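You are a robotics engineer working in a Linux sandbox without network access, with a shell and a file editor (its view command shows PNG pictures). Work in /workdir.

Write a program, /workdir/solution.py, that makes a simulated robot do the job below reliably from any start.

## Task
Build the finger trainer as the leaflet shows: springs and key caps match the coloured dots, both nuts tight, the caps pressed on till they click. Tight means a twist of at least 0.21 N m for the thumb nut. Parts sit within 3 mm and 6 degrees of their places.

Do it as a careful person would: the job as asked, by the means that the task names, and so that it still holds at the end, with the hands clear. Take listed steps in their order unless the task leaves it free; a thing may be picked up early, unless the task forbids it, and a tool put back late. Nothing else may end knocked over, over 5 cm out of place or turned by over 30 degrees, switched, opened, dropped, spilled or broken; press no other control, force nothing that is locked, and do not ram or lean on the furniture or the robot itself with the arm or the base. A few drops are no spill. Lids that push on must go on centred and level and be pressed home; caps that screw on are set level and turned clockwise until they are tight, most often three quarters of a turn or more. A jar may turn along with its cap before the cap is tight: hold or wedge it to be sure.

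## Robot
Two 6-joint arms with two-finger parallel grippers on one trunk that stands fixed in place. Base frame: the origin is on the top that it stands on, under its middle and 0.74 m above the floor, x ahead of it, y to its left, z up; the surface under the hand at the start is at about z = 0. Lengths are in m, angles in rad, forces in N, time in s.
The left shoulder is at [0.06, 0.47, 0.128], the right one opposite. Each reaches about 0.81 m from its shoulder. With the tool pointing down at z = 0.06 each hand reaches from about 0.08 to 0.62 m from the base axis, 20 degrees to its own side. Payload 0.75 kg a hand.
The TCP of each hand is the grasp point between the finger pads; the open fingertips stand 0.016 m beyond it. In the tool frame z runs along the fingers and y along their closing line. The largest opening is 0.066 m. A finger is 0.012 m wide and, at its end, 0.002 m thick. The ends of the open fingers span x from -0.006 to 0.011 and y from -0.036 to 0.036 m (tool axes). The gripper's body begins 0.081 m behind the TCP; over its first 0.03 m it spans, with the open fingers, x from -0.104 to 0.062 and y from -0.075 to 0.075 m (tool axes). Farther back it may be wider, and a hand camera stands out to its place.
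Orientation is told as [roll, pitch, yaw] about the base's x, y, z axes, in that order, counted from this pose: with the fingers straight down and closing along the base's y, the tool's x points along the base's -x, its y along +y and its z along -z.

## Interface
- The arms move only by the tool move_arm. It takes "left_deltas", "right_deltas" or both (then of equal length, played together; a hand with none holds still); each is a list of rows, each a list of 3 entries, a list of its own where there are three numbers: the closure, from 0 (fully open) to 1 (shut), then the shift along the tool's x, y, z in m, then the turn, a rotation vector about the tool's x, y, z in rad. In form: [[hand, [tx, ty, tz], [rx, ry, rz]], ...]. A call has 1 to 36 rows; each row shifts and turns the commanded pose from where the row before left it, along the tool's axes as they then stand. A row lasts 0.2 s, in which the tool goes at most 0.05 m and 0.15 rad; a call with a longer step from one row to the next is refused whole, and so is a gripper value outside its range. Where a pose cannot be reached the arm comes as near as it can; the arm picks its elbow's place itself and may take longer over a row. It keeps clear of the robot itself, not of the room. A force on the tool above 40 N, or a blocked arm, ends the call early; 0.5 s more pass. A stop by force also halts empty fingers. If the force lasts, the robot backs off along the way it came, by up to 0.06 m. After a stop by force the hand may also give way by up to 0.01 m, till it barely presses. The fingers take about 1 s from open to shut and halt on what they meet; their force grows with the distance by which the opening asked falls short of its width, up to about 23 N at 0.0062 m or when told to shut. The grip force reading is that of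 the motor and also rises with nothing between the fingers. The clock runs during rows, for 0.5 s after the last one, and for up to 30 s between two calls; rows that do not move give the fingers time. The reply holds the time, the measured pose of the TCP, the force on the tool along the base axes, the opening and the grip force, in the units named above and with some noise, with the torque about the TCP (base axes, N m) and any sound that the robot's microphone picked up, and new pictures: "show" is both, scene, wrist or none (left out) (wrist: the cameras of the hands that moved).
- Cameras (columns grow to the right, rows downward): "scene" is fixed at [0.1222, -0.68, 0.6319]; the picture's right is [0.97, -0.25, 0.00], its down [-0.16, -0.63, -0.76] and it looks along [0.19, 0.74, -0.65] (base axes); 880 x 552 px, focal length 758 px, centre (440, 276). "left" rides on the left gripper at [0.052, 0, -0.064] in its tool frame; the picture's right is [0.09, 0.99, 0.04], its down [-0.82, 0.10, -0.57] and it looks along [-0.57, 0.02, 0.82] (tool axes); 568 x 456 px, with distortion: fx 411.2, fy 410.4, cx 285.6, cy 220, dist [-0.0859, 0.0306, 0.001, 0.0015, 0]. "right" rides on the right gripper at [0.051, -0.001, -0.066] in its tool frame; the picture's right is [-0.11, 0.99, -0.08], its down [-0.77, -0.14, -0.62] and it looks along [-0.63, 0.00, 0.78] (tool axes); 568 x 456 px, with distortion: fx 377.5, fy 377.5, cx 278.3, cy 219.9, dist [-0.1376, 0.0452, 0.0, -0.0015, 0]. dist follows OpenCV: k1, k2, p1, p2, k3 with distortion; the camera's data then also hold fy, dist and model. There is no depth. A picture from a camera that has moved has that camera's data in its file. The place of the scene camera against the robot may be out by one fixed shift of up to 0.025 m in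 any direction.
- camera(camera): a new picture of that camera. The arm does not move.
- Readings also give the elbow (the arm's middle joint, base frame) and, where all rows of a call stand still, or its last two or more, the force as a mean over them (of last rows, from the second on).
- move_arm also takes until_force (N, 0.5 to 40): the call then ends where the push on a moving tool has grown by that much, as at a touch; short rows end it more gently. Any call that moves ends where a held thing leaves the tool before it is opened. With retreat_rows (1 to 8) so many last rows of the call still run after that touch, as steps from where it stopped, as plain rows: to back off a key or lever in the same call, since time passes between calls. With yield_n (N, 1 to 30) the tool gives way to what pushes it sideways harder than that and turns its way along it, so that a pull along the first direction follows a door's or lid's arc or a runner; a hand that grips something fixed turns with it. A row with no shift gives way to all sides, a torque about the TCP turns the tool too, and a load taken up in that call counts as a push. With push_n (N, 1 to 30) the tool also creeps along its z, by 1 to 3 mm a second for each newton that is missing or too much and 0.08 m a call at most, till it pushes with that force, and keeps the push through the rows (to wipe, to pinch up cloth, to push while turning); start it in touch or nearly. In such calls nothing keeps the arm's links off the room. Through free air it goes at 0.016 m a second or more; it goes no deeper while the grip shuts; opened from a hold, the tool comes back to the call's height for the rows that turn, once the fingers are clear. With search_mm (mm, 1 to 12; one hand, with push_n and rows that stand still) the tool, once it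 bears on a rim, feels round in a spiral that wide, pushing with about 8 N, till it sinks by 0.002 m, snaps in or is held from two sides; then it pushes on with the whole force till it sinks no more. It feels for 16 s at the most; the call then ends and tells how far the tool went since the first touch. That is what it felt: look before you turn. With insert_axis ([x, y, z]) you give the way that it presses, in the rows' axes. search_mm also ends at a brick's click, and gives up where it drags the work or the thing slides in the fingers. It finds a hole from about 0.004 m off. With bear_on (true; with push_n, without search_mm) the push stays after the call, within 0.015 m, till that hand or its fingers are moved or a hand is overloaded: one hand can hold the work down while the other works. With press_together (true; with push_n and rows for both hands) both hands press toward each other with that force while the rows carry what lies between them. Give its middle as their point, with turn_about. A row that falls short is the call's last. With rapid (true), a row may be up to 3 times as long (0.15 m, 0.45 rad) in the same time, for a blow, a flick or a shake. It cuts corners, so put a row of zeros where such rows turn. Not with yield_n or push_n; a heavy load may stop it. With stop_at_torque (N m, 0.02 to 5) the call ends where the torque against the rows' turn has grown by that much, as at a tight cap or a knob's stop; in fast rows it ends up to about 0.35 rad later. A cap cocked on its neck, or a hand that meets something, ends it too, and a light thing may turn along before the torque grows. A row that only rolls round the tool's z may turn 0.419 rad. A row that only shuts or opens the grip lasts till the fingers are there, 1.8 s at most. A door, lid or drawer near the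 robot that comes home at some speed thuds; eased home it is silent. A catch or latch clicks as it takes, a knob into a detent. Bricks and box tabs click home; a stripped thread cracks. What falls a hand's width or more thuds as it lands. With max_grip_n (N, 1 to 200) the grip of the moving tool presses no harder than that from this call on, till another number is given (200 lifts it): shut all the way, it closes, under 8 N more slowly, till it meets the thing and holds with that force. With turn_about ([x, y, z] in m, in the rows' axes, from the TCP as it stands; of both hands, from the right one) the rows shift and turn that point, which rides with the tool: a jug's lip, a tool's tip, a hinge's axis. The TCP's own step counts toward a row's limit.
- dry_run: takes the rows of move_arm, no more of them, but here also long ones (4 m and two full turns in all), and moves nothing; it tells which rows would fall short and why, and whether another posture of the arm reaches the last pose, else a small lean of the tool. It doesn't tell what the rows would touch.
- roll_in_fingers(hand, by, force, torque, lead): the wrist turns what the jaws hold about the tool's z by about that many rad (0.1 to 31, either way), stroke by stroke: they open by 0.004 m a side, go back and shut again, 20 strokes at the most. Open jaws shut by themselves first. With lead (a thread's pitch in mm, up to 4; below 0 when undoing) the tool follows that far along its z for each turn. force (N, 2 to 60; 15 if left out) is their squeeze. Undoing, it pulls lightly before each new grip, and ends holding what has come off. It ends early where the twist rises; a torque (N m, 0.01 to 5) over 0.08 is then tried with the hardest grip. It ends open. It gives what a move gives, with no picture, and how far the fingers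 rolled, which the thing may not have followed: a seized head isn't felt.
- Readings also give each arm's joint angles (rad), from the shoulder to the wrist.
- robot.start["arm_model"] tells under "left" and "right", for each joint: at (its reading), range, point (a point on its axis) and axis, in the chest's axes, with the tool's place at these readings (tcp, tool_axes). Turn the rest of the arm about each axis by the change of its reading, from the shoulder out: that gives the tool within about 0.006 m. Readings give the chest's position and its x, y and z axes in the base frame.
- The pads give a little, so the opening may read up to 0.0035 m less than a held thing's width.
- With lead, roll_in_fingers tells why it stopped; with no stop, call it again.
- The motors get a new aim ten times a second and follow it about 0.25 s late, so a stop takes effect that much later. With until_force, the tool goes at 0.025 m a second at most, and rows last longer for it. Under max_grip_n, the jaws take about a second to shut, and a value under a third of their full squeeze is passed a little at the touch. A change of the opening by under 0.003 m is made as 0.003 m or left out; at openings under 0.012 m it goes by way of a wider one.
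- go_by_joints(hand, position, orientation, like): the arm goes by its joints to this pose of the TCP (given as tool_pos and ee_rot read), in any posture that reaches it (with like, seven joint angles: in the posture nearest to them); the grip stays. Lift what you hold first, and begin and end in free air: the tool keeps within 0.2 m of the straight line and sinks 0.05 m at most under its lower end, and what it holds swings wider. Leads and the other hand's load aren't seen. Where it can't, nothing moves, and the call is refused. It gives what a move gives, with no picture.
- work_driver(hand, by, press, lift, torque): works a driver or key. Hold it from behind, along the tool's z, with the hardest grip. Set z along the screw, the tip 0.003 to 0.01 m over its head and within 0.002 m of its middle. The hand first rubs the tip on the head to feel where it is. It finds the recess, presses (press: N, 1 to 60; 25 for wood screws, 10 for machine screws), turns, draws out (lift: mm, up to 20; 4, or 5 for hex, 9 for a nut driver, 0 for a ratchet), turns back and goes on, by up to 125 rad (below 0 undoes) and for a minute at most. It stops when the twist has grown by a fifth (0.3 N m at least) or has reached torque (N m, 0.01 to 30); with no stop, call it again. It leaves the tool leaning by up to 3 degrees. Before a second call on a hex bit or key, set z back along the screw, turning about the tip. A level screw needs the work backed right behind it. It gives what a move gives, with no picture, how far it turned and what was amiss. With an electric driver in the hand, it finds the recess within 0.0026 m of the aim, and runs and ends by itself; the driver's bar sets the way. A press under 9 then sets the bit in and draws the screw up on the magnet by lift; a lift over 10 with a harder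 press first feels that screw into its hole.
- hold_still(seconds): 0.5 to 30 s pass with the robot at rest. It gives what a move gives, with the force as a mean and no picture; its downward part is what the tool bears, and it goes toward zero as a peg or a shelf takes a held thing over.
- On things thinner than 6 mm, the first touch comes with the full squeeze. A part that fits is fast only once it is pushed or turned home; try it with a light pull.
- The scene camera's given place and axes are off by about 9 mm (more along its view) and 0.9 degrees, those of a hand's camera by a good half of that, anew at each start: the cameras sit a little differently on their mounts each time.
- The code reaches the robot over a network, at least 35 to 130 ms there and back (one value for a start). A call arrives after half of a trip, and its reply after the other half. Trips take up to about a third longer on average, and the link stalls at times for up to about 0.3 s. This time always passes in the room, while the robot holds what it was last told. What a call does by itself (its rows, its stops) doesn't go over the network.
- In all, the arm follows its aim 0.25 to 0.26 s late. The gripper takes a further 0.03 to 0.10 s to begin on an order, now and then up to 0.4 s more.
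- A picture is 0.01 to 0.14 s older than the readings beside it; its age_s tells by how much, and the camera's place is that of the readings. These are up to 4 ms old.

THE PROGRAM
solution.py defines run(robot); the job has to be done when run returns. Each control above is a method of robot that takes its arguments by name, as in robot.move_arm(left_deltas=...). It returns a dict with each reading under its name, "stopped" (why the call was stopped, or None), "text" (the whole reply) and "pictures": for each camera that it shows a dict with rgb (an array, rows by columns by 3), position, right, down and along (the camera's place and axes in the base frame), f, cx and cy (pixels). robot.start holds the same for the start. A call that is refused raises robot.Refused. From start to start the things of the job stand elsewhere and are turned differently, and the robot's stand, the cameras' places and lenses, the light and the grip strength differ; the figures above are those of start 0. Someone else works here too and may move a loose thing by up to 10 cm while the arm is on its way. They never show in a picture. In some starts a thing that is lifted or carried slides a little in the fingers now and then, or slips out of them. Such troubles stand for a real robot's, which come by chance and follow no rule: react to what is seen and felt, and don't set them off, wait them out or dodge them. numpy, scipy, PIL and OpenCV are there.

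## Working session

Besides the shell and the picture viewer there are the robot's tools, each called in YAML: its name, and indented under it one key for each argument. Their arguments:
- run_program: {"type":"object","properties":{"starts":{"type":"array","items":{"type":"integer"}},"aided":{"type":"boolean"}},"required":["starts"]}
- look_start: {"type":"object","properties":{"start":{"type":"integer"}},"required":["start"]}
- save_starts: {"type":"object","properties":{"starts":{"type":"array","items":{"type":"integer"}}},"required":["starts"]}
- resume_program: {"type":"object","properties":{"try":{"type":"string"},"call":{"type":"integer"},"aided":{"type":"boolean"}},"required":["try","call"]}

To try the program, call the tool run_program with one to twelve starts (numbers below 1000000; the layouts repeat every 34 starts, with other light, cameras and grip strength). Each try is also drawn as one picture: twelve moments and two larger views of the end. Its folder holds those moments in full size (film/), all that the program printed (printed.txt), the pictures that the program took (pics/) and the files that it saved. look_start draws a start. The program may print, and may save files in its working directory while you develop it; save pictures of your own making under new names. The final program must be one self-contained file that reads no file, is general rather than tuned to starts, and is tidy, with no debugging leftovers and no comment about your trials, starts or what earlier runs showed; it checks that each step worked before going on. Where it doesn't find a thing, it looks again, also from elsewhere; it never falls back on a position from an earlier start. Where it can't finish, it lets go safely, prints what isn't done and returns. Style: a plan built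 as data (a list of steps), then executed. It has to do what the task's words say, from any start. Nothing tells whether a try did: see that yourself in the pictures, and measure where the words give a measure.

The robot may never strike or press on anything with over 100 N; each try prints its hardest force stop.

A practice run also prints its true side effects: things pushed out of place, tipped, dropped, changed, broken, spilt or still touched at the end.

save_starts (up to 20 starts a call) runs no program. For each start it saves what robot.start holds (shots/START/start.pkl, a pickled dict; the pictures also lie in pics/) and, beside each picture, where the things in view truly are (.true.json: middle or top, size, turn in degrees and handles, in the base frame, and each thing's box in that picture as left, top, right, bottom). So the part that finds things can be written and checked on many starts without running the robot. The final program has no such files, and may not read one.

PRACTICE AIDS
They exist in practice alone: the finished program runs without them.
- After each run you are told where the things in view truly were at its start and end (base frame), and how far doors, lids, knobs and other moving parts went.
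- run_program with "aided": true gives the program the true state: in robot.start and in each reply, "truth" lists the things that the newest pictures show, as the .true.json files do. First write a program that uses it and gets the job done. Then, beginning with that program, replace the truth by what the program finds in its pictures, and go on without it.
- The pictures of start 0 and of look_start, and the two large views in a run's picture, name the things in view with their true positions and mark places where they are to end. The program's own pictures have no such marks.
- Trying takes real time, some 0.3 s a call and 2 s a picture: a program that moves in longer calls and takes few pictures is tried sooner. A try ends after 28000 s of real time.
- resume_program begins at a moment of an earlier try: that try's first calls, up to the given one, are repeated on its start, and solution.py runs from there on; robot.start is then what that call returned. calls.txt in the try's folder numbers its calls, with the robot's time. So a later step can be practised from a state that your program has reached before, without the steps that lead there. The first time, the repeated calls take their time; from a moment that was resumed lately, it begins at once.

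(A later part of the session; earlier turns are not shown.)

```bash
cd /workdir && head -c 14000 runs/011_start2/log.txt
```

```text
[21 68] cal 16 [  277.6   -24.3    23.9 -1735.   1031.4] [0.26 0.25 0.13 0.46 0.31 0.76]
[22 72] cal 17 [  277.5   -24.3    23.9 -1735.2  1031.5] [0.28 0.25 0.13 0.46 0.35 0.74]
[48 131] slab mat [0.56 0.34 0.31 0.28] [369.21 -33.45  -0.18]
[48 131] slab rack [0.72 0.48 0.45 0.42] [483.97 -46.2   11.09]
[48 131] slab plate [0.94 0.3  0.27 0.22] [413.94 -42.5   20.32]
[48 131] missing {}
[48 131] MOVE spring black left [349.04 123.06  20.09] pitch 10 cost 0.3 
[49 155]   hover [-0.21  0.25  0.    0.36  0.01  0.02] 0.71 63
[50 156]     settle [-0.97  0.11 -0.09] [ 0.15  0.12 -0.06]
[51 158]     settle [ 0.22  0.31 -0.09] [-0.01  0.13  0.17]
[52 159]   gripped 0.0176 0.0184 32.7 [ 1.05  1.51  3.96  0.98 -0.51  0.08]
[53 -1]   in hand [-2.59  3.28 -0.   -0.36 -0.16  0.17] 0.52 48
[55 166]   in hand [ 4.96 -4.6   0.01 -0.37 -0.12  0.63] 0.64 47
[55 166]   base [ 0.05 -0.06 -0.18] 0.91 93
[57 169]     settle [ 0.42 -0.52 -1.03] [-0.08 -0.11 -0.21]
[58 170]     settle [-0.04  0.17  0.67] [ 0.04  0.06 -0.21]
[59 171]   down 4.0 [-0.61  0.72  4.41] [-0.7, 2.2, 2.4]
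[60 172]   down 1.0 [-0.36  0.92  0.7 ] [-0.6, -1.2, 2.8]
[61 173]   down -1.0 [-0.35  0.62  0.01] [-2.7, 3.9, 5.9]
[62 174]   down -3.0 [-0.24  0.62 -0.09] [2.6, -5.7, 14.6]
[65 178]   placed [-4.33  0.54  0.   -0.77 -0.22  1.  ] 0.76 63
[65 178] MOVE spring blue left [391.55 120.69  19.85] pitch 0 cost 0.1 
[66 182]   hover [ 0.05 -0.19  0.    0.3  -0.09  0.02] 0.82 71
[67 184]     settle [-0.48 -0.64 -0.35] [ 0.25 -0.2   0.01]
[68 185]     settle [ 0.22  0.41 -0.28] [-0.23  0.29 -0.1 ]
[69 186]   gripped 0.0176 0.0184 32.7 [ 2.39  2.07  1.69  0.88 -0.25  1.35]
[70 -1]   in hand [  0.81 -26.33   0.01  -0.41  -0.14   1.02] 0.68 53
[72 191]   in hand [ -1.95 -27.41   0.01  -0.4   -0.16   1.22] 0.65 52
[72 191]   base [-0.07 -0.21 -0.  ] 0.87 56
[74 194]     settle [ 0.28 -0.39 -0.51] [ 0.12 -0.35  0.02]
[75 194]     settle [ 0.34 -0.69  0.19] [ 0.   -0.4   0.02]
[76 195]     settle [-0.34  1.26  0.59] [-0.02  0.12  0.02]
[77 196]     settle [ 0.91 -1.06 -0.21] [-0.17 -0.39  0.02]
[78 197]     settle [0.73 0.26 0.79] [-0.09 -0.11  0.02]
[79 198]     settle [-0.58  1.68 -2.51] [0.04 0.17 0.02]
[80 199]     settle [-0.81 -0.37  0.5 ] [-0.12 -0.4   0.2 ]
[81 201]   down 4.0 [ 0.61 -0.43  5.98] [8.3, -14.3, -0.9]
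[82 202]   down 1.0 [-0.1   0.37  1.48] [2.4, -2.6, 3.4]
[83 204]   down -1.0 [0.   0.27 1.38] [-2.8, 5.5, 1.8]
[84 204]   down -3.0 [ 0.3  -0.63  0.48] [-7.5, 13.3, 0.8]
[87 208]   placed [-0.23 -3.95  0.    0.37  0.39  1.11] 0.76 63
[87 208] MOVE spring green left [426.41 193.71  20.09] pitch 0 cost 0.2 
[88 212]   hover [ 0.06 -0.56 -0.    0.39 -0.1   0.01] 0.85 71
[89 214]     settle [-0.15  0.26  0.36] [ 0.04 -0.01  0.14]
[90 215]     settle [ 0.57 -0.45 -0.74] [ 0.04 -0.01  0.14]
[91 216]     settle [-2.75  2.04 -2.47] [0.3  0.49 0.14]
[92 217]     settle [ 0.34 -0.23 -1.62] [-0.05 -0.41  0.2 ]
[93 218]     settle [0.03 0.09 0.18] [-0.03 -0.3  -0.21]
[94 219]   gripped 0.0179 0.0184 33.4 [ 1.6   5.13  1.56 -0.15 -0.65  0.98]
[95 -1]   in hand [  0.39 -22.32   0.     0.64  -0.02   0.01] 0.67 54
[97 225]   in hand [  0.32 -26.44   0.01   0.62  -0.12   0.05] 0.7 54
[97 225]   base [-0.04 -0.51 -0.06] 0.91 57
[99 227]     settle [-0.47  0.17  1.3 ] [-0.05  0.02  0.04]
[100 228]     settle [-0.06 -1.71 -1.11] [-0.08 -0.5   0.03]
[101 229]     settle [-1.22  2.28 -2.  ] [ 0.06 -0.16  0.03]
[102 230]     settle [-0.11 -0.15 -1.2 ] [-0.33 -0.94  0.04]
[103 231]     settle [-0.   -0.38 -0.9 ] [-0.34 -1.    0.04]
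[104 232]     settle [ 0.4  -0.18 -0.9 ] [-0.34 -1.    0.04]
[105 233]     settle [ 0.73 -0.48 -0.5 ] [-0.4  -0.99  0.04]
[106 234]   down 4.0 [-0.03 -1.52  6.18] [8.7, -18.2, 2.3]
[107 236]   down 1.0 [ 0.13 -1.31  1.99] [1.7, -3.4, 4.2]
[108 237]   down -1.0 [ 0.05 -1.62  0.78] [-0.7, 2.2, 2.0]
[109 238]   down -3.0 [ 0.06 -1.38 -0.32] [5.6, -12.3, 13.4]
[112 242]   placed [ 0.06 -4.72 -0.    0.26  0.18  0.37] 0.74 63
[112 242] MOVE spring red left [325.2  196.17  19.97] pitch -10 cost 0.5 
[113 250]   hover [-0.14 -0.94 -0.    0.61 -0.09  0.  ] 0.83 77
[114 251]     settle [1.72 0.3  1.58] [-0.06 -0.2  -0.26]
[115 252]     settle [ 0.67  1.09 -3.04] [-0.45 -0.98  0.03]
[116 254]     settle [ 0.16 -0.14  0.98] [-0.2  -0.47  0.3 ]
[117 255]     settle [-1.45  0.1  -2.21] [ 0.01 -0.2   0.13]
[118 256]     settle [ 0.3   0.12 -0.  ] [ 0.05  0.14 -0.09]
[119 257]   gripped 0.0176 0.0184 33.4 [-2.8  -3.3   2.62  0.44  0.93  1.35]
[120 -1]   in hand [ -0.47 -24.58   0.     0.81   0.05  -0.15] 0.73 56
[123 267]   in hand [  1.51 -21.93   0.01   0.88  -0.06  -0.37] 0.73 56
[123 267]   base [-0.12 -0.26  0.21] 0.78 68
[125 270]     settle [ 0.63 -0.63  1.24] [ 0.02 -0.21  0.01]
[126 271]     settle [-0.73  1.72 -1.78] [ 0.42  0.11 -0.11]
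[127 272]     settle [-0.59 -0.49  0.14] [ 0.01 -0.32  0.01]
[128 273]     settle [-0.19 -0.98  1.56] [-0.22 -0.42  0.02]
[129 274]     settle [-0.63  1.79 -0.47] [ 0.18 -0.05 -0.11]
[130 275]     settle [-0.34 -0.03 -1.85] [-0.11 -0.37  0.01]
[131 276]     settle [-0.64  0.04 -0.15] [-0.11 -0.43  0.02]
[132 277]   down 4.0 [ 0.52 -0.67  5.44] [9.1, -19.7, -0.1]
[133 279]   down 1.0 [-0.65 -0.18  1.34] [-0.9, -0.4, 1.7]
[134 280]   down -1.0 [-0.91 -0.75 -1.25] [2.7, -4.3, 2.3]
[135 281]   down -3.0 [-0.81 -0.75 -1.35] [2.3, -5.5, 8.0]
[138 285]   placed [ -2.39 -14.22   0.01  -0.12  -0.14   0.06] 0.85 64
[138 285] MOVE spring yellow left [287.06 142.52  20.13] pitch -20 cost 0.7 
[139 289]   hover [-0.01  0.03 -0.    0.42  0.59  0.  ] 0.12 76
[139 289] TROUBLE the spring is not where it was
[139 289] MOVE plunger plain left [466.97 136.55  27.13] pitch 0 cost 0.1 
[140 296]   hover [-0.17 -0.25  0.    0.29 -0.02  0.  ] 0.73 78
[141 297]     settle [ 0.52  0.05 -0.92] [-0.18  0.15  0.  ]
[142 298]     settle [-0.46 -0.54 -1.12] [-0.3  0.1  0. ]
[143 299]     settle [ 0.33 -0.82  1.91] [ 0.09 -0.1   0.  ]
[144 300]     settle [ 0.86  0.44 -2.72] [-0.19  0.09  0.  ]
[145 301]     settle [0.81 0.18 1.4 ] [0.09 0.02 0.  ]
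[146 302]     settle [0.69 0.62 0.29] [-0.08  0.03  0.  ]
[147 303]     settle [0.5  0.42 0.2 ] [-0.08 -0.03 -0.11]
[148 304]     settle [-0.21 -0.38  0.1 ] [-0.08 -0.03 -0.11]
[149 305]   gripped 0.0109 0.0124 32.8 [ 5.24 -1.77  1.92 -0.62  0.21 -1.62]
[150 -1]   in hand [ 1.18  3.32 -0.    0.16 -0.17  0.  ] 0.73 49
[152 312]   in hand [ 4.76 10.12 -0.01 -0.09 -0.06  0.13] 0.63 49
[152 312]   base [-0.08 -0.28 -0.08] 0.89 50
[154 314]     settle [-0.23 -0.17 -1.64] [ 0.21  0.12 -0.11]
[155 315]     settle [-0.25  0.24  0.56] [ 0.22  0.29 -0.05]
[156 316]     settle [-0.24 -0.33  0.86] [ 0.22  0.18 -0.17]
[157 317]     settle [-0.07  0.31 -0.04] [ 0.23  0.41 -0.06]
[158 318]   down 4.5 [0.95 0.38 3.02] [-2.8, 3.7, 2.0]
[159 320]   down 1.0 [ 1.05 -0.02  1.82] [1.4, -1.3, 3.4]
[160 321]   down -1.0 [-0.44  0.81 -0.38] [8.2, -12.7, 0.2]
[161 322]   down -3.0 [-0.48  0.53 -0.28] [-3.6, 6.1, 6.6]
[164 326]   placed [-2.09  0.32  0.   -0.54 -0.44  0.73] 0.8 73
[164 326] MOVE plunger plain right [479.73 -97.87  30.36] pitch -10 cost 0.3 
[166 334]   hover [-0.22 -0.45 -0.   -0.29  0.4  -0.02] 0.71 82
[167 335]     settle [-1.2   1.07 -1.17] [ 0.18  0.27 -0.08]
[168 336]     settle [-0.03  1.76  2.36] [-0.09 -0.07 -0.36]
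[169 337]     settle [1.99 0.75 1.77] [-0.06 -0.13 -0.19]
[170 338]     settle [1.18 0.22 0.97] [ 0.07 -0.07 -0.08]
[171 339]     settle [0.33 0.48 0.14] [ 0.16  0.16 -0.19]
[172 341]     settle [-1.56 -1.72 -2.47] [ 0.2   0.27 -0.34]
[173 341]     settle [-0.57 -0.71  0.16] [-0.09 -0.13 -0.06]
[174 342]     settle [0.79 0.55 1.59] [-0.26 -0.42  0.34]
[175 343]     settle [-1.29 -1.14 -2.39] [0.24 0.44 0.23]
[176 344]     settle [-0.53 -0.79 -1.26] [0.13 0.15 0.23]
[177 345]     settle [ 0.11 -0.23  0.25] [-0.04 -0.02  0.23]
[178 346]   gripped 0.0109 0.0124 33.1 [ 2.78  6.35 -4.01  1.2  -0.09  0.87]
[179 -1]   in hand [ -0.2  -18.66  -0.    -0.25   0.08  -0.11] 0.66 53
[181 353]   in hand [  4.89 -73.99  -0.     0.92   0.24  -0.1 ] 0.61 51
[181 353]   base [0.1  0.17 0.18] 0.84 97
[183 356]     settle [-0.58 -0.72 -0.39] [-0.13  0.08  0.13]
[184 356]     settle [-0.11 -0.21  1.21] [-0.01 -0.09  0.13]
[185 357]     settle [0.58 1.64 2.29] [ 0.   -0.67  0.24]
[186 358]     settle [-0.49 -0.63 -0.9 ] [-0.29 -0.09  0.24]
[187 359]     settle [0.42 0.15 1.59] [-0.29 -0.21  0.25]
[188 360]     settle [-0.03  0.69 -2.71] [-0.46  0.03 -0.38]
[189 361]     settle [-0.66 -1.41 -1.4 ] [-0.52  0.37 -0.38]
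[190 363]   down 4.5 [0.97 0.53 5.3 ] [-2.9, -3.2, 1.9]
[191 364]   down 1.0 [1.37 0.48 3.4 ] [0.7, 1.0, 4.8]
[192 365]   down -1.0 [1.46 0.27 1.6 ] [-0.1, 2.2, 3.7]
[193 366]   down -3.0 [1.09 0.86 0.09] [1.0, 3.0, 7.2]
[196 371]   placed [ -0.32 -11.71   0.    -0.04  -1.51   0.69] 0.79 81
[196 371] MOVE plunger plain right [ 475.39 -149.     29.98] pitch 0 cost 0.2 
[197 376]   hover [-0.09 -0.31 -0.    0.12  0.1  -0.01] 0.74 79
[198 378]     settle [ 0.27 -0.29 -0.34] [ 0.13  0.24 -0.09]
[199 379]     settle [ 0.13 -0.44 -0.45] [ 0.13  0.17 -0.06]
[200 380]   gripped 0.0109 0.0124 33.4 [-4.33  0.94  1.14  0.53  0.89  0.86]
[201 -1]   in hand [ -1.21 -12.31   0.    -0.37   0.06   0.  ] 0.72 47
[203 386]   in hand [ 0.18 -7.49  0.   -0.58  0.12  0.2 ] 0.65 47
[203 386]   base [ 0.22 -0.03  0.19] 0.81 90
[205 389]     settle [ 1.15 -0.22 -0.27] [0.07 0.2  0.1 ]
[206 390]     settle [-0.02 -0.45  0.82] [-0.04  0.09  0.1 ]
[207 391]     settle [-0.32  0.32  0.21] [-0.04 -0.03  0.1 ]
[208 392]     settle [-0.22  0.21 -0.48] [-0.04 -0.03  0.1 ]
[209 393]   down 4.5 [0.31 1.73 5.67] [1.3, 2.3, 4.4]
[210 394]   down 1.0 [0.36 1.43 3.08] [7.9, 14.5, -0.6]
[211 395]   down -1.0 [0.56 1.72 2.37] [6.3, 13.2, 0.2]
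[214 399]   placed [-0.19 -5.62 -0.    0.27 -0.87  0.84] 0.77 80
[214 399] MOVE plunger plain right [514.15 -80.14  27.05] pitch -20 cost 0.5 
[215 404]   hover [ 0.08 -0.28 -0.    0.02 -0.15 -0.01] 0.69 91
[216 405]     settle [-0.94 -0.37 -3.23] [ 0.27  0.27 -0.3 ]
[217 406]     settle [ 0.1   0.29 -0.41] [0.04 0.15 0.03]
[218 408]     settle [-0.65 -0.99 -1.  ] [-0.05  0.14  0.22]
[219 408]     settle [ 0.33 -0.61  1.05] [-0.3  -0.21 -0.16]
[220 409]     settle [1.82 1.53 2.7 ] [-0.77 -0.67 -0.05]
[221 410]     settle [0.45 0.95 0.06] [-0.49 -0.32 -0.05]
[222 411]     settle [-1.21 -0.32 -0.77] [-0.25 -0.09 -0.16]
[223 413]     settle [-0.97  0.21 -1.35] [-0.34 -0.26 -0.27]
[224 414]     settle [0.34 0.1  0.85] [-0.32 -0.26  0.11]
[225 415]   gripped 0.0112 0.0124 33.3 [ 5.57  6.61 -1.93  1.38  0.49  1.23]
[226 -1]   in hand [-9.28 -1.23  0.   -0.24 -0.07 -0.12] 0.55 62
[228 421]   in hand [-2.06 11.35  0.02  0.03  0.24 -0.43] 0.63 67
[228 421]   base [-0.15  0.05 -0.11] 0.92 75
[230 424]     settle [-0.38 -0.64 -0.16] [-0.14  0.24  0.02]
[231 425]     settle [1.3  0.08 0.45] [0.08 0.17 0.29]
[232 426]     settle [-0.4  -0.52 -0.17] [0.08 0.57 0.45]
[233 426]     settle [ 0.01 -0.33 -0.76] [0.11 0.35 0.07]
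[234 427]     settle [ 0.01 -0.23 -0.76] [0.11 0.35 0.07]
[235 429]   down 4.5 [0.07 0.66 4.34] [1.2, 1.4, 4.8]
[236 430]   down 1.0 [-0.52 -0.67  0.15] [0.9, 0.5, 4.3]
[237 431]   down -1.0 [ 0.36 -0.22 -0.04] [-3.2, -8.8, 3.9]
[238 432]   down -3.0 [0.51 0.74 0.08] [1.1, -0.3, 9.0]
[241 437]   placed [ -2.65 -13.76  -0.    -0.24  -1.11   0.4 ] 0.76 87
[241 437] MOVE plunger plain right [517.22   3.55  26.86] pitch -30 cost 0.9 
[242 440]   hover [-0.35 -0.13 -0.   -0.05 -0.07 -0.01] 0.64 95
[243 442]     settle [ 0.6  -0.5  -0.41] [ 0.32  0.29 -0.43]
[244 444]     settle [1.67 2.42 5.86] [-0.62 -0.76 -0.21]
[245 445]     settle [-2.85 -3.63 -6.98] [ 0.27  0.74 -0.21]
[246 446]     settle [-0.33  0.1  -0.83] [-0.32 -0.18 -0.07]
[247 447]   gripped 0.0112 0.0124 32.9 [11.53 16.26 -0.59  3.26 -1.25  1.89]
[248 -1]   in hand [ -8.69 -14.99   0.01  -0.07  -0.02   0.  ] 0.53 65
[250 453]   in hand [-5.12  6.54 -0.    0.01  0.12  0.08] 0.53 65
[250 453]   base [ 0.1   0.19 -0.21] 0.84 104
[252 455]     settle [-0.84 -0.02 -1.42] [-0.05 -0.06  0.16]
[253 456]     settle [-0.94  0.09 -0.13] [-0.11 -0.06  0.06]
[254 457]     settle [0.89 1.1  0.99] [ 0.06 -0.28 -0.04]
[255 458]     settle [ 0.21  0.13 -0.34] [-0.14  0.05  0.21]
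[256 460]   down 4.5 [-0.29  0.16  5.95] [0.2, 1.9, 4.0]
[257 461]   down 1.0 [0.1  0.03 2.45] [1.0, 0.3, 4.4]
[258 462]   down -1.0 [-0.01  1.13  1.03] [-4.8, -6.0, 1.0]
[259 463]   down -3.0 [ 0.02  0.03 -2.36] [0.3, -0.2, 4.0]
[262 467]   placed [ 0.03 -2.52  0.   -0.88 -0.38 -0.73] 0.24 93
[262 467] MOVE spacer plain left [318.64 226.75  23.1 ] pitch 10 cost 0.3 
[264 474]   hover [ 0.12 -0.09  0.    0.36 -0.14  0.02] 0.77 67
[265 476]     settle [-2.32 -2.1  -1.14] [ 0.04 -0.2   0.3 ]
[266 476]     settle [-0.46 -1.36  1.16] [ 0.03 -0.49  0.18]
[267 477]     settle [-0.4  -0.06 -0.74] [ 0.05 -0.09  0.24]
[268 479]     settle [-0.66  1.08 -0.33] [-0.02  0.03  0.02]
[269 480]     settle [-1.46 -1.43 -0.73] [-0.13  0.04  0.02]
[270 481]     settle [-0.58 -0.27  0.16] [-0.06  0.27 -0.26]
[271 482]     settle [ 0.38 -0.55  0.87] [-0.18 -0.07 -0.37]
[272 483]     settle [ 1.3  -0.79 -0.33] [-0.15 -0.24 -0.26]
[273 484]     settle [ 0.57 -0.35 -0.43] [-0.14 -0.07  0.02]
[274 485]     settle [-1.17  1.29 -0.83] [-0.02  0.09  0.02]
[275 486]   gripped 0.0173 0.0186 33.5 [-0.83 -5.47 -6.29 -1.97  1.22 -1.01]
[276 -1]   in hand [6.72 0.76 0.   0.11 0.06 0.83] 0.67 51
[278 492]   in hand [5.9  5.21 0.   0.   0.   0.58] 0.68 50
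[278 492]   base [ 0.05 -0.01  0.01] 0.63 22
[280 495]     settle [ 0.29 -0.63 -0.84] [-0.13 -0.08 -0.02]
[281 496]     settle [1.17 0.33 1.09] [ 0.03  0.09 -0.24]
[282 497]     settle [-0.42  1.35  0.47] [-0.4   0.17 -0.07]
[283 498]     settle [-0.96  0.87 -0.84] [-0.66  0.24  0.15]
[284 499]     settle [-0.9  -0.3   0.18] [-0.32  0.16  0.15]
[285 500]     settle [-0.23 -0.91  1.29] [-0.11  0.15 -0.07]
[286 501]     settle [ 0.03 -0.75 -0.62] [-0.22  0.16 -0.07]
[287 502]   down 55.7 [-0.46  0.23 56.45] [1.1, 0.1, 3.3]
[288 506]   down 1.0 [0.76 0.13 3.7 ] [0.2, -0.6, 4.8]
[289 506]   down -1
```

View /workdir/runs/011_start2/film.png

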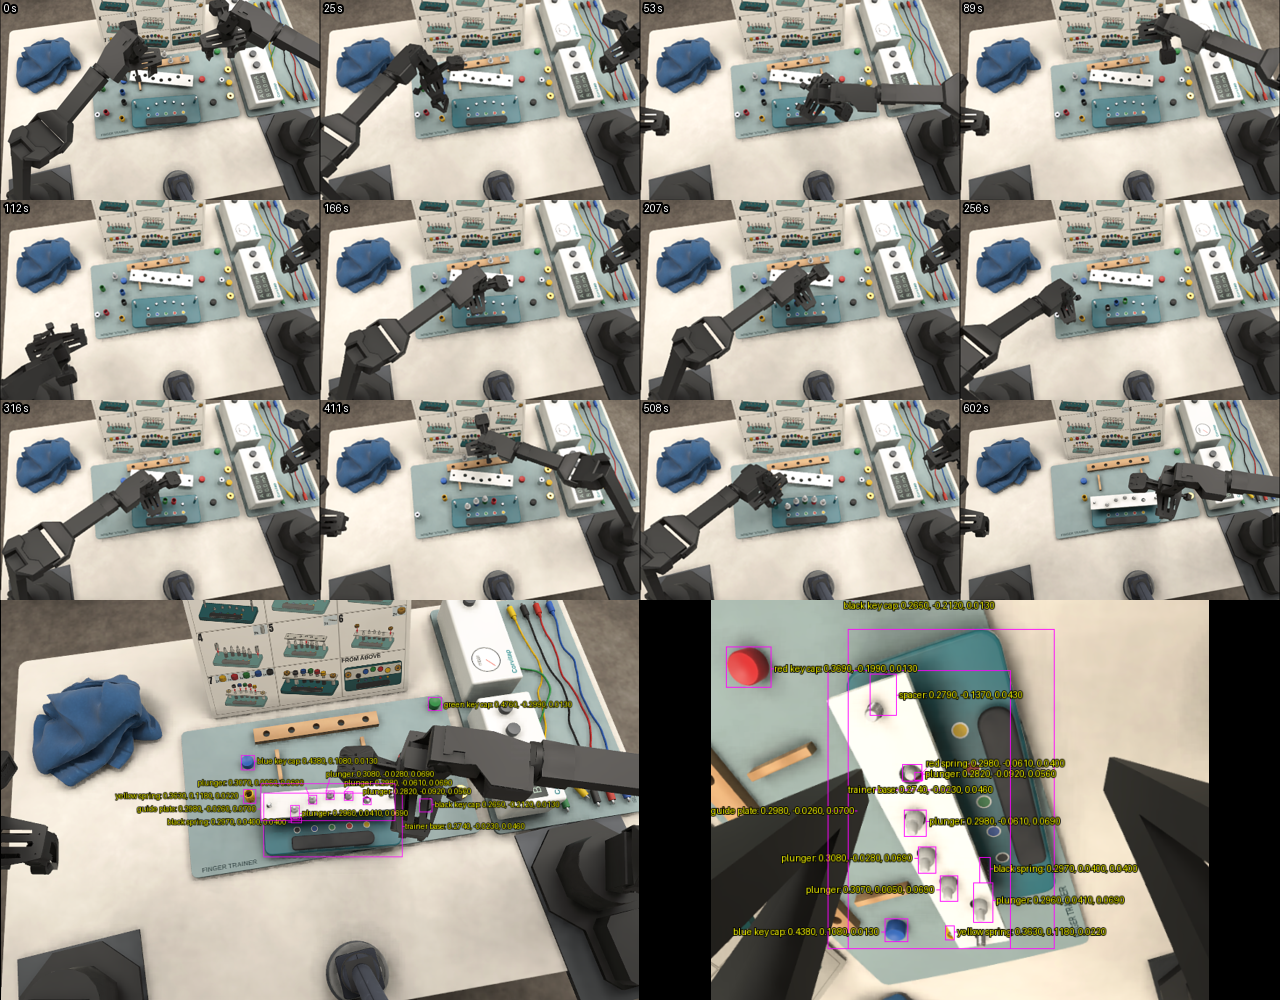

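```bash
cd /workdir && grep -v settle runs/011_start2/log.txt | tail -n 24; echo; grep -v settle runs/011_start10/log.txt | tail -n 12; echo;  grep -v settle runs/011_start4/log.txt | tail -n 12; grep -h "TROUBLE\|SOUND\|STOP\|REFUS" runs/011_*/log.txt; echo; grep -v settle runs/011_start10/log.txt | grep -A12 "spring blue"; grep "MOVE\|placed" runs/011_start4/log.txt
```

```text
[289 506]   down -1.0 [1.16 0.13 1.4 ] [-0.1, -0.2, 3.8]
[290 508]   down -3.0 [ 1.06  0.08 -0.29] [0.4, -0.4, 9.5]
[293 512]   placed [ 7.7   2.55  0.    0.51 -0.33  0.87] 0.83 56
[293 512] MOVE spacer plain right [ 341.28 -266.38   22.37] pitch 0 cost 0.4 
[295 518]   hover [-0.11 -0.17  0.    0.06  0.12  0.02] 0.72 82
[304 528]   gripped 0.0163 0.0186 32.6 [ 6.88 -1.41 -3.1  -2.13 -0.8  -2.17]
[305 -1]   in hand [-1.23  4.06  0.    0.15  0.12  0.92] 0.77 59
[307 532]   in hand [-0.41  8.64  0.    0.09  0.04  0.78] 0.74 59
[307 532]   base [ 0.17  0.13 -0.12] 0.81 96
[315 541]   down 55.7 [-0.13 -0.08 56.44] [0.9, 0.5, 4.7]
[316 544]   down 1.0 [-0.09  0.83  2.69] [0.3, -0.4, 4.7]
[317 545]   down -1.0 [-0.3   0.82  0.69] [-0.1, 0.5, 4.9]
[318 546]   down -3.0 [-0.4   0.82 -0.51] [0.1, 0.1, 13.8]
[321 551]   placed [-0.63 -2.57 -0.    0.02 -0.24  0.34] 0.7 56
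[321 551] MOVE plate plain right [413.94 -42.5   20.32] pitch 0 cost 0.7 
[322 559]   hover [ 0.27 -1.67  1.87 -0.11  0.59 -0.02] 0.95 172
[327 565]   gripped 0.0486 0.0495 32.4 [-0.31  2.28 -4.37  0.3   0.03 -0.84]
[328 -1]   in hand [ 8.04  2.53 -1.97  0.13 -0.13  0.46] 0.91 124
[330 574]   in hand [ 4.46  2.04 -1.42  0.21 -0.09  0.5 ] 0.81 124
[330 574]   base [ 0.2  -0.09 -0.18] 0.11 123
[339 583]   down 24.7 [ 0.32  1.54 27.43] [0.8, 2.0, 2.7]
[340 585]   down 1.0 [0.77 1.02 6.25] [1.2, 2.0, 13.5]
[343 590]   placed [-8.57  6.6  -0.99 -0.8   0.95  5.7 ] 0.81 128
[347 602] cpu 35.788955067

[366 618] MOVE plate plain right [408.88 -33.23  18.35] pitch 0 cost 0.8 
[367 622]   hover [ 0.28 -2.77 -0.41  0.23 -1.63 -0.02] 0.95 159
[377 633]   gripped 0.0498 0.0504 21.1 [-5.65  3.59  4.62  0.47 -0.22  0.37]
[378 -1]   in hand [ 5.41  3.01  3.54 -0.19  0.01  0.2 ] 0.92 165
[380 638]   in hand [ 4.8   3.32  3.48 -0.12  0.02  0.16] 0.85 165
[380 638]   base [-0.17 -0.02 -0.01] 0.09 96
[384 642]   down 25.2 [ 0.12 -0.12 24.58] [0.7, 2.9, 3.1]
[385 644]   down 1.0 [-0.01 -0.48  1.49] [1.7, 2.1, 3.2]
[386 645]   down -1.0 [-0.46 -0.03 -0.22] [3.6, 5.7, 11.3]
[387 646]   down -3.0 [-0.09  0.5  -0.25] [0.3, 1.5, 11.2]
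[390 651]   placed [ 8.71 -2.66  1.76 -0.01 -0.47  0.2 ] 0.87 113
[394 663] cpu 35.97048997

[310 566]   down -3.0 [-0.03 -0.15  0.14] [9.7, -18.2, 1.0]
[313 571]   placed [-4.44  1.24  0.    0.22  0.1   0.36] 0.68 77
[313 571] MOVE plate plain left [405.81   8.89  23.24] pitch 0 cost 1.0 
[314 579]   hover [ 0.17 -1.82 -4.75 -0.26  0.66  0.11] 0.95 172
[323 590]   gripped 0.048 0.0489 32.3 [-1.49 -2.61  2.93  0.08  0.4  -0.66]
[324 -1]   in hand [ 8.95  2.13  1.14 -0.11 -0.07  0.89] 0.9 126
[326 599]   in hand [ 5.95  1.79  0.94 -0.13 -0.07  0.92] 0.87 126
[326 599]   base [ 0.42 -0.02 -0.35] 0.13 124
[335 608]   down 24.3 [ 1.61 -1.37 25.75] [0.8, -2.6, 2.9]
[336 610]   down 1.0 [ 1.69 -1.63 24.86] [-0.3, 0.1, 27.7]
[339 614]   placed [-17.79 -13.57   7.07  -0.25  -0.45   1.72] 0.46 129
[342 622] cpu 50.971209168
[139 289] TROUBLE the spring is not where it was

[69 182] MOVE spring blue left [239.68 145.94  17.69] pitch 0 cost 0.2 
[70 187]   hover [ 0.09 -0.73  0.   -0.45  0.07 -0.  ] 0.78 75
[81 199]   gripped 0.0182 0.0187 21.0 [-0.48 -6.15  2.42 -0.48 -0.71 -0.81]
[82 -1]   in hand [-1.96 -6.5   0.    0.47 -0.17  0.3 ] 0.64 60
[84 204]   in hand [ -7.5  -31.84  -0.     0.58  -0.21   0.39] 0.67 61
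[84 204]   base [-0.39 -0.03 -0.18] 0.91 76
[93 214]   down 4.1 [ 1.09 -3.9   9.18] [8.1, -15.6, 2.4]
[96 219]   placed [ 0.02 -0.41  0.    0.41  0.44  0.08] 0.09 65
[96 219] MOVE spring green right [ 325.64 -293.81   18.12] pitch 0 cost 0.2 
[98 227]   hover [-0.13 -0.78  0.   -0.21 -0.18 -0.01] 0.8 75
[109 239]   gripped 0.0182 0.0187 20.2 [-1.55 -2.16 -0.42  0.03  0.65  0.04]
[110 -1]   in hand [ -5.62 -19.52   0.01   1.21  -0.12  -0.16] 0.69 58
[112 248]   in hand [ -9.09 -42.17   0.01   1.24   0.07   0.5 ] 0.64 59
[48 130] MOVE spring black right [ 375.81 -237.54   23.36] pitch -10 cost 0.3 
[65 192]   placed [ -3.54 -21.12  -0.    -0.11  -0.23   1.12] 0.79 75
[65 192] MOVE spring blue left [294.36 258.24  23.01] pitch 0 cost 0.7 
[92 234]   placed [ 0.44 -8.78 -0.    0.46  0.61  0.88] 0.72 71
[92 234] MOVE spring green left [357.7  276.06  22.89] pitch -10 cost 0.3 
[112 268]   placed [  3.69 -24.34   0.01  -0.25  -0.23   0.45] 0.72 75
[112 268] MOVE spring red left [362.41 208.75  23.17] pitch 0 cost 0.2 
[134 298]   placed [ -1.23 -13.48  -0.01   1.21   1.11   0.32] 0.85 71
[134 298] MOVE spring yellow left [254.56 249.92  23.36] pitch 10 cost 0.5 
[153 328]   placed [ 5.15 -2.65 -0.    0.32  0.03  0.39] 0.86 63
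[153 328] MOVE plunger plain left [471.56  61.59  32.97] pitch -10 cost 0.3 
[176 360]   placed [-1.97 -4.51  0.    0.59  0.16  0.77] 0.8 79
[176 360] MOVE plunger plain left [507.71  -9.96  30.4 ] pitch 30 cost 1.2 
[205 401]   placed [ 33.72 -17.24   0.01   0.38   1.53   1.08] 0.7 76
[205 401] MOVE plunger plain right [507.12 -48.    32.47] pitch -20 cost 0.5 
[223 433]   placed [  2.48 -12.34  -0.     0.94  -0.63   0.44] 0.75 86
[223 433] MOVE plunger plain right [ 537.65 -108.13   13.75] pitch -65 cost 3.3 
[251 474]   placed [ 7.44 -3.13 -0.   -0.2  -0.68 -0.23] 0.61 27
[251 474] MOVE plunger plain left [486.37 232.35  29.71] pitch -10 cost 0.6 
[267 504]   placed [ -0.18 -11.7    0.    -0.22  -0.08   0.85] 0.8 81
[267 504] MOVE spacer plain left [270.52 150.21  25.87] pitch -10 cost 0.5 
[286 534]   placed [-4.61  2.77 -0.   -0.23  0.4   0.41] 0.66 72
[286 534] MOVE spacer plain left [337.3  157.86  26.05] pitch -20 cost 1.4 
[313 571]   placed [-4.44  1.24  0.    0.22  0.1   0.36] 0.68 77
[313 571] MOVE plate plain left [405.81   8.89  23.24] pitch 0 cost 1.0 
[339 614]   placed [-17.79 -13.57   7.07  -0.25  -0.45   1.72] 0.46 129
```

```bash
cd /workdir && cat dev/mont.py; cat > dev/ims.py <<'E'
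import sys,pickle,numpy as np,cv2
# ims.py RUN [from to] [cols]
run=sys.argv[1];ims=pickle.load(open(f'/workdir/runs/{run}/ims.pkl','rb'))
a=int(sys.argv[2]) if len(sys.argv)>2 else 0;b=int(sys.argv[3]) if len(sys.argv)>3 else 10**6;cols=int(sys.argv[4]) if len(sys.argv)>4 else 8
if ims and isinstance(ims[0],tuple): ims=[im for n,im in ims if a<=n<=b]
else: ims=ims[a:b]
cols=min(cols,len(ims))
while len(ims)%cols: ims.append(ims[0]*0)
cv2.imwrite('/workdir/view/a.png',np.vstack([np.hstack(ims[i:i+cols]) for i in range(0,len(ims),cols)])[...,::-1]);print(len(ims))
E
python dev/ims.py 011_start4
```

```text
import sys,glob
from PIL import Image, ImageDraw
def mont(files,out,cols=3,scale=1.0):
    ims=[Image.open(f).convert('RGB') if isinstance(f,str) else Image.fromarray(f) for f in files]
    w=int(max(i.width for i in ims)*scale);h=int(max(i.height for i in ims)*scale)
    W=Image.new('RGB',(cols*w,h*((len(ims)+cols-1)//cols)))
    for k,(f,i) in enumerate(zip(files,ims)):
        i=i.resize((int(i.width*scale),int(i.height*scale)),Image.LANCZOS)
        if isinstance(f,str): ImageDraw.Draw(i).text((3,3),f.split('/')[-1][:-4],fill=(255,0,0))
        W.paste(i,((k%cols)*w,(k//cols)*h))
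    W.save(out)
if __name__=='__main__':
    mont(sys.argv[4:],sys.argv[1],int(sys.argv[2]),float(sys.argv[3]))
56
```

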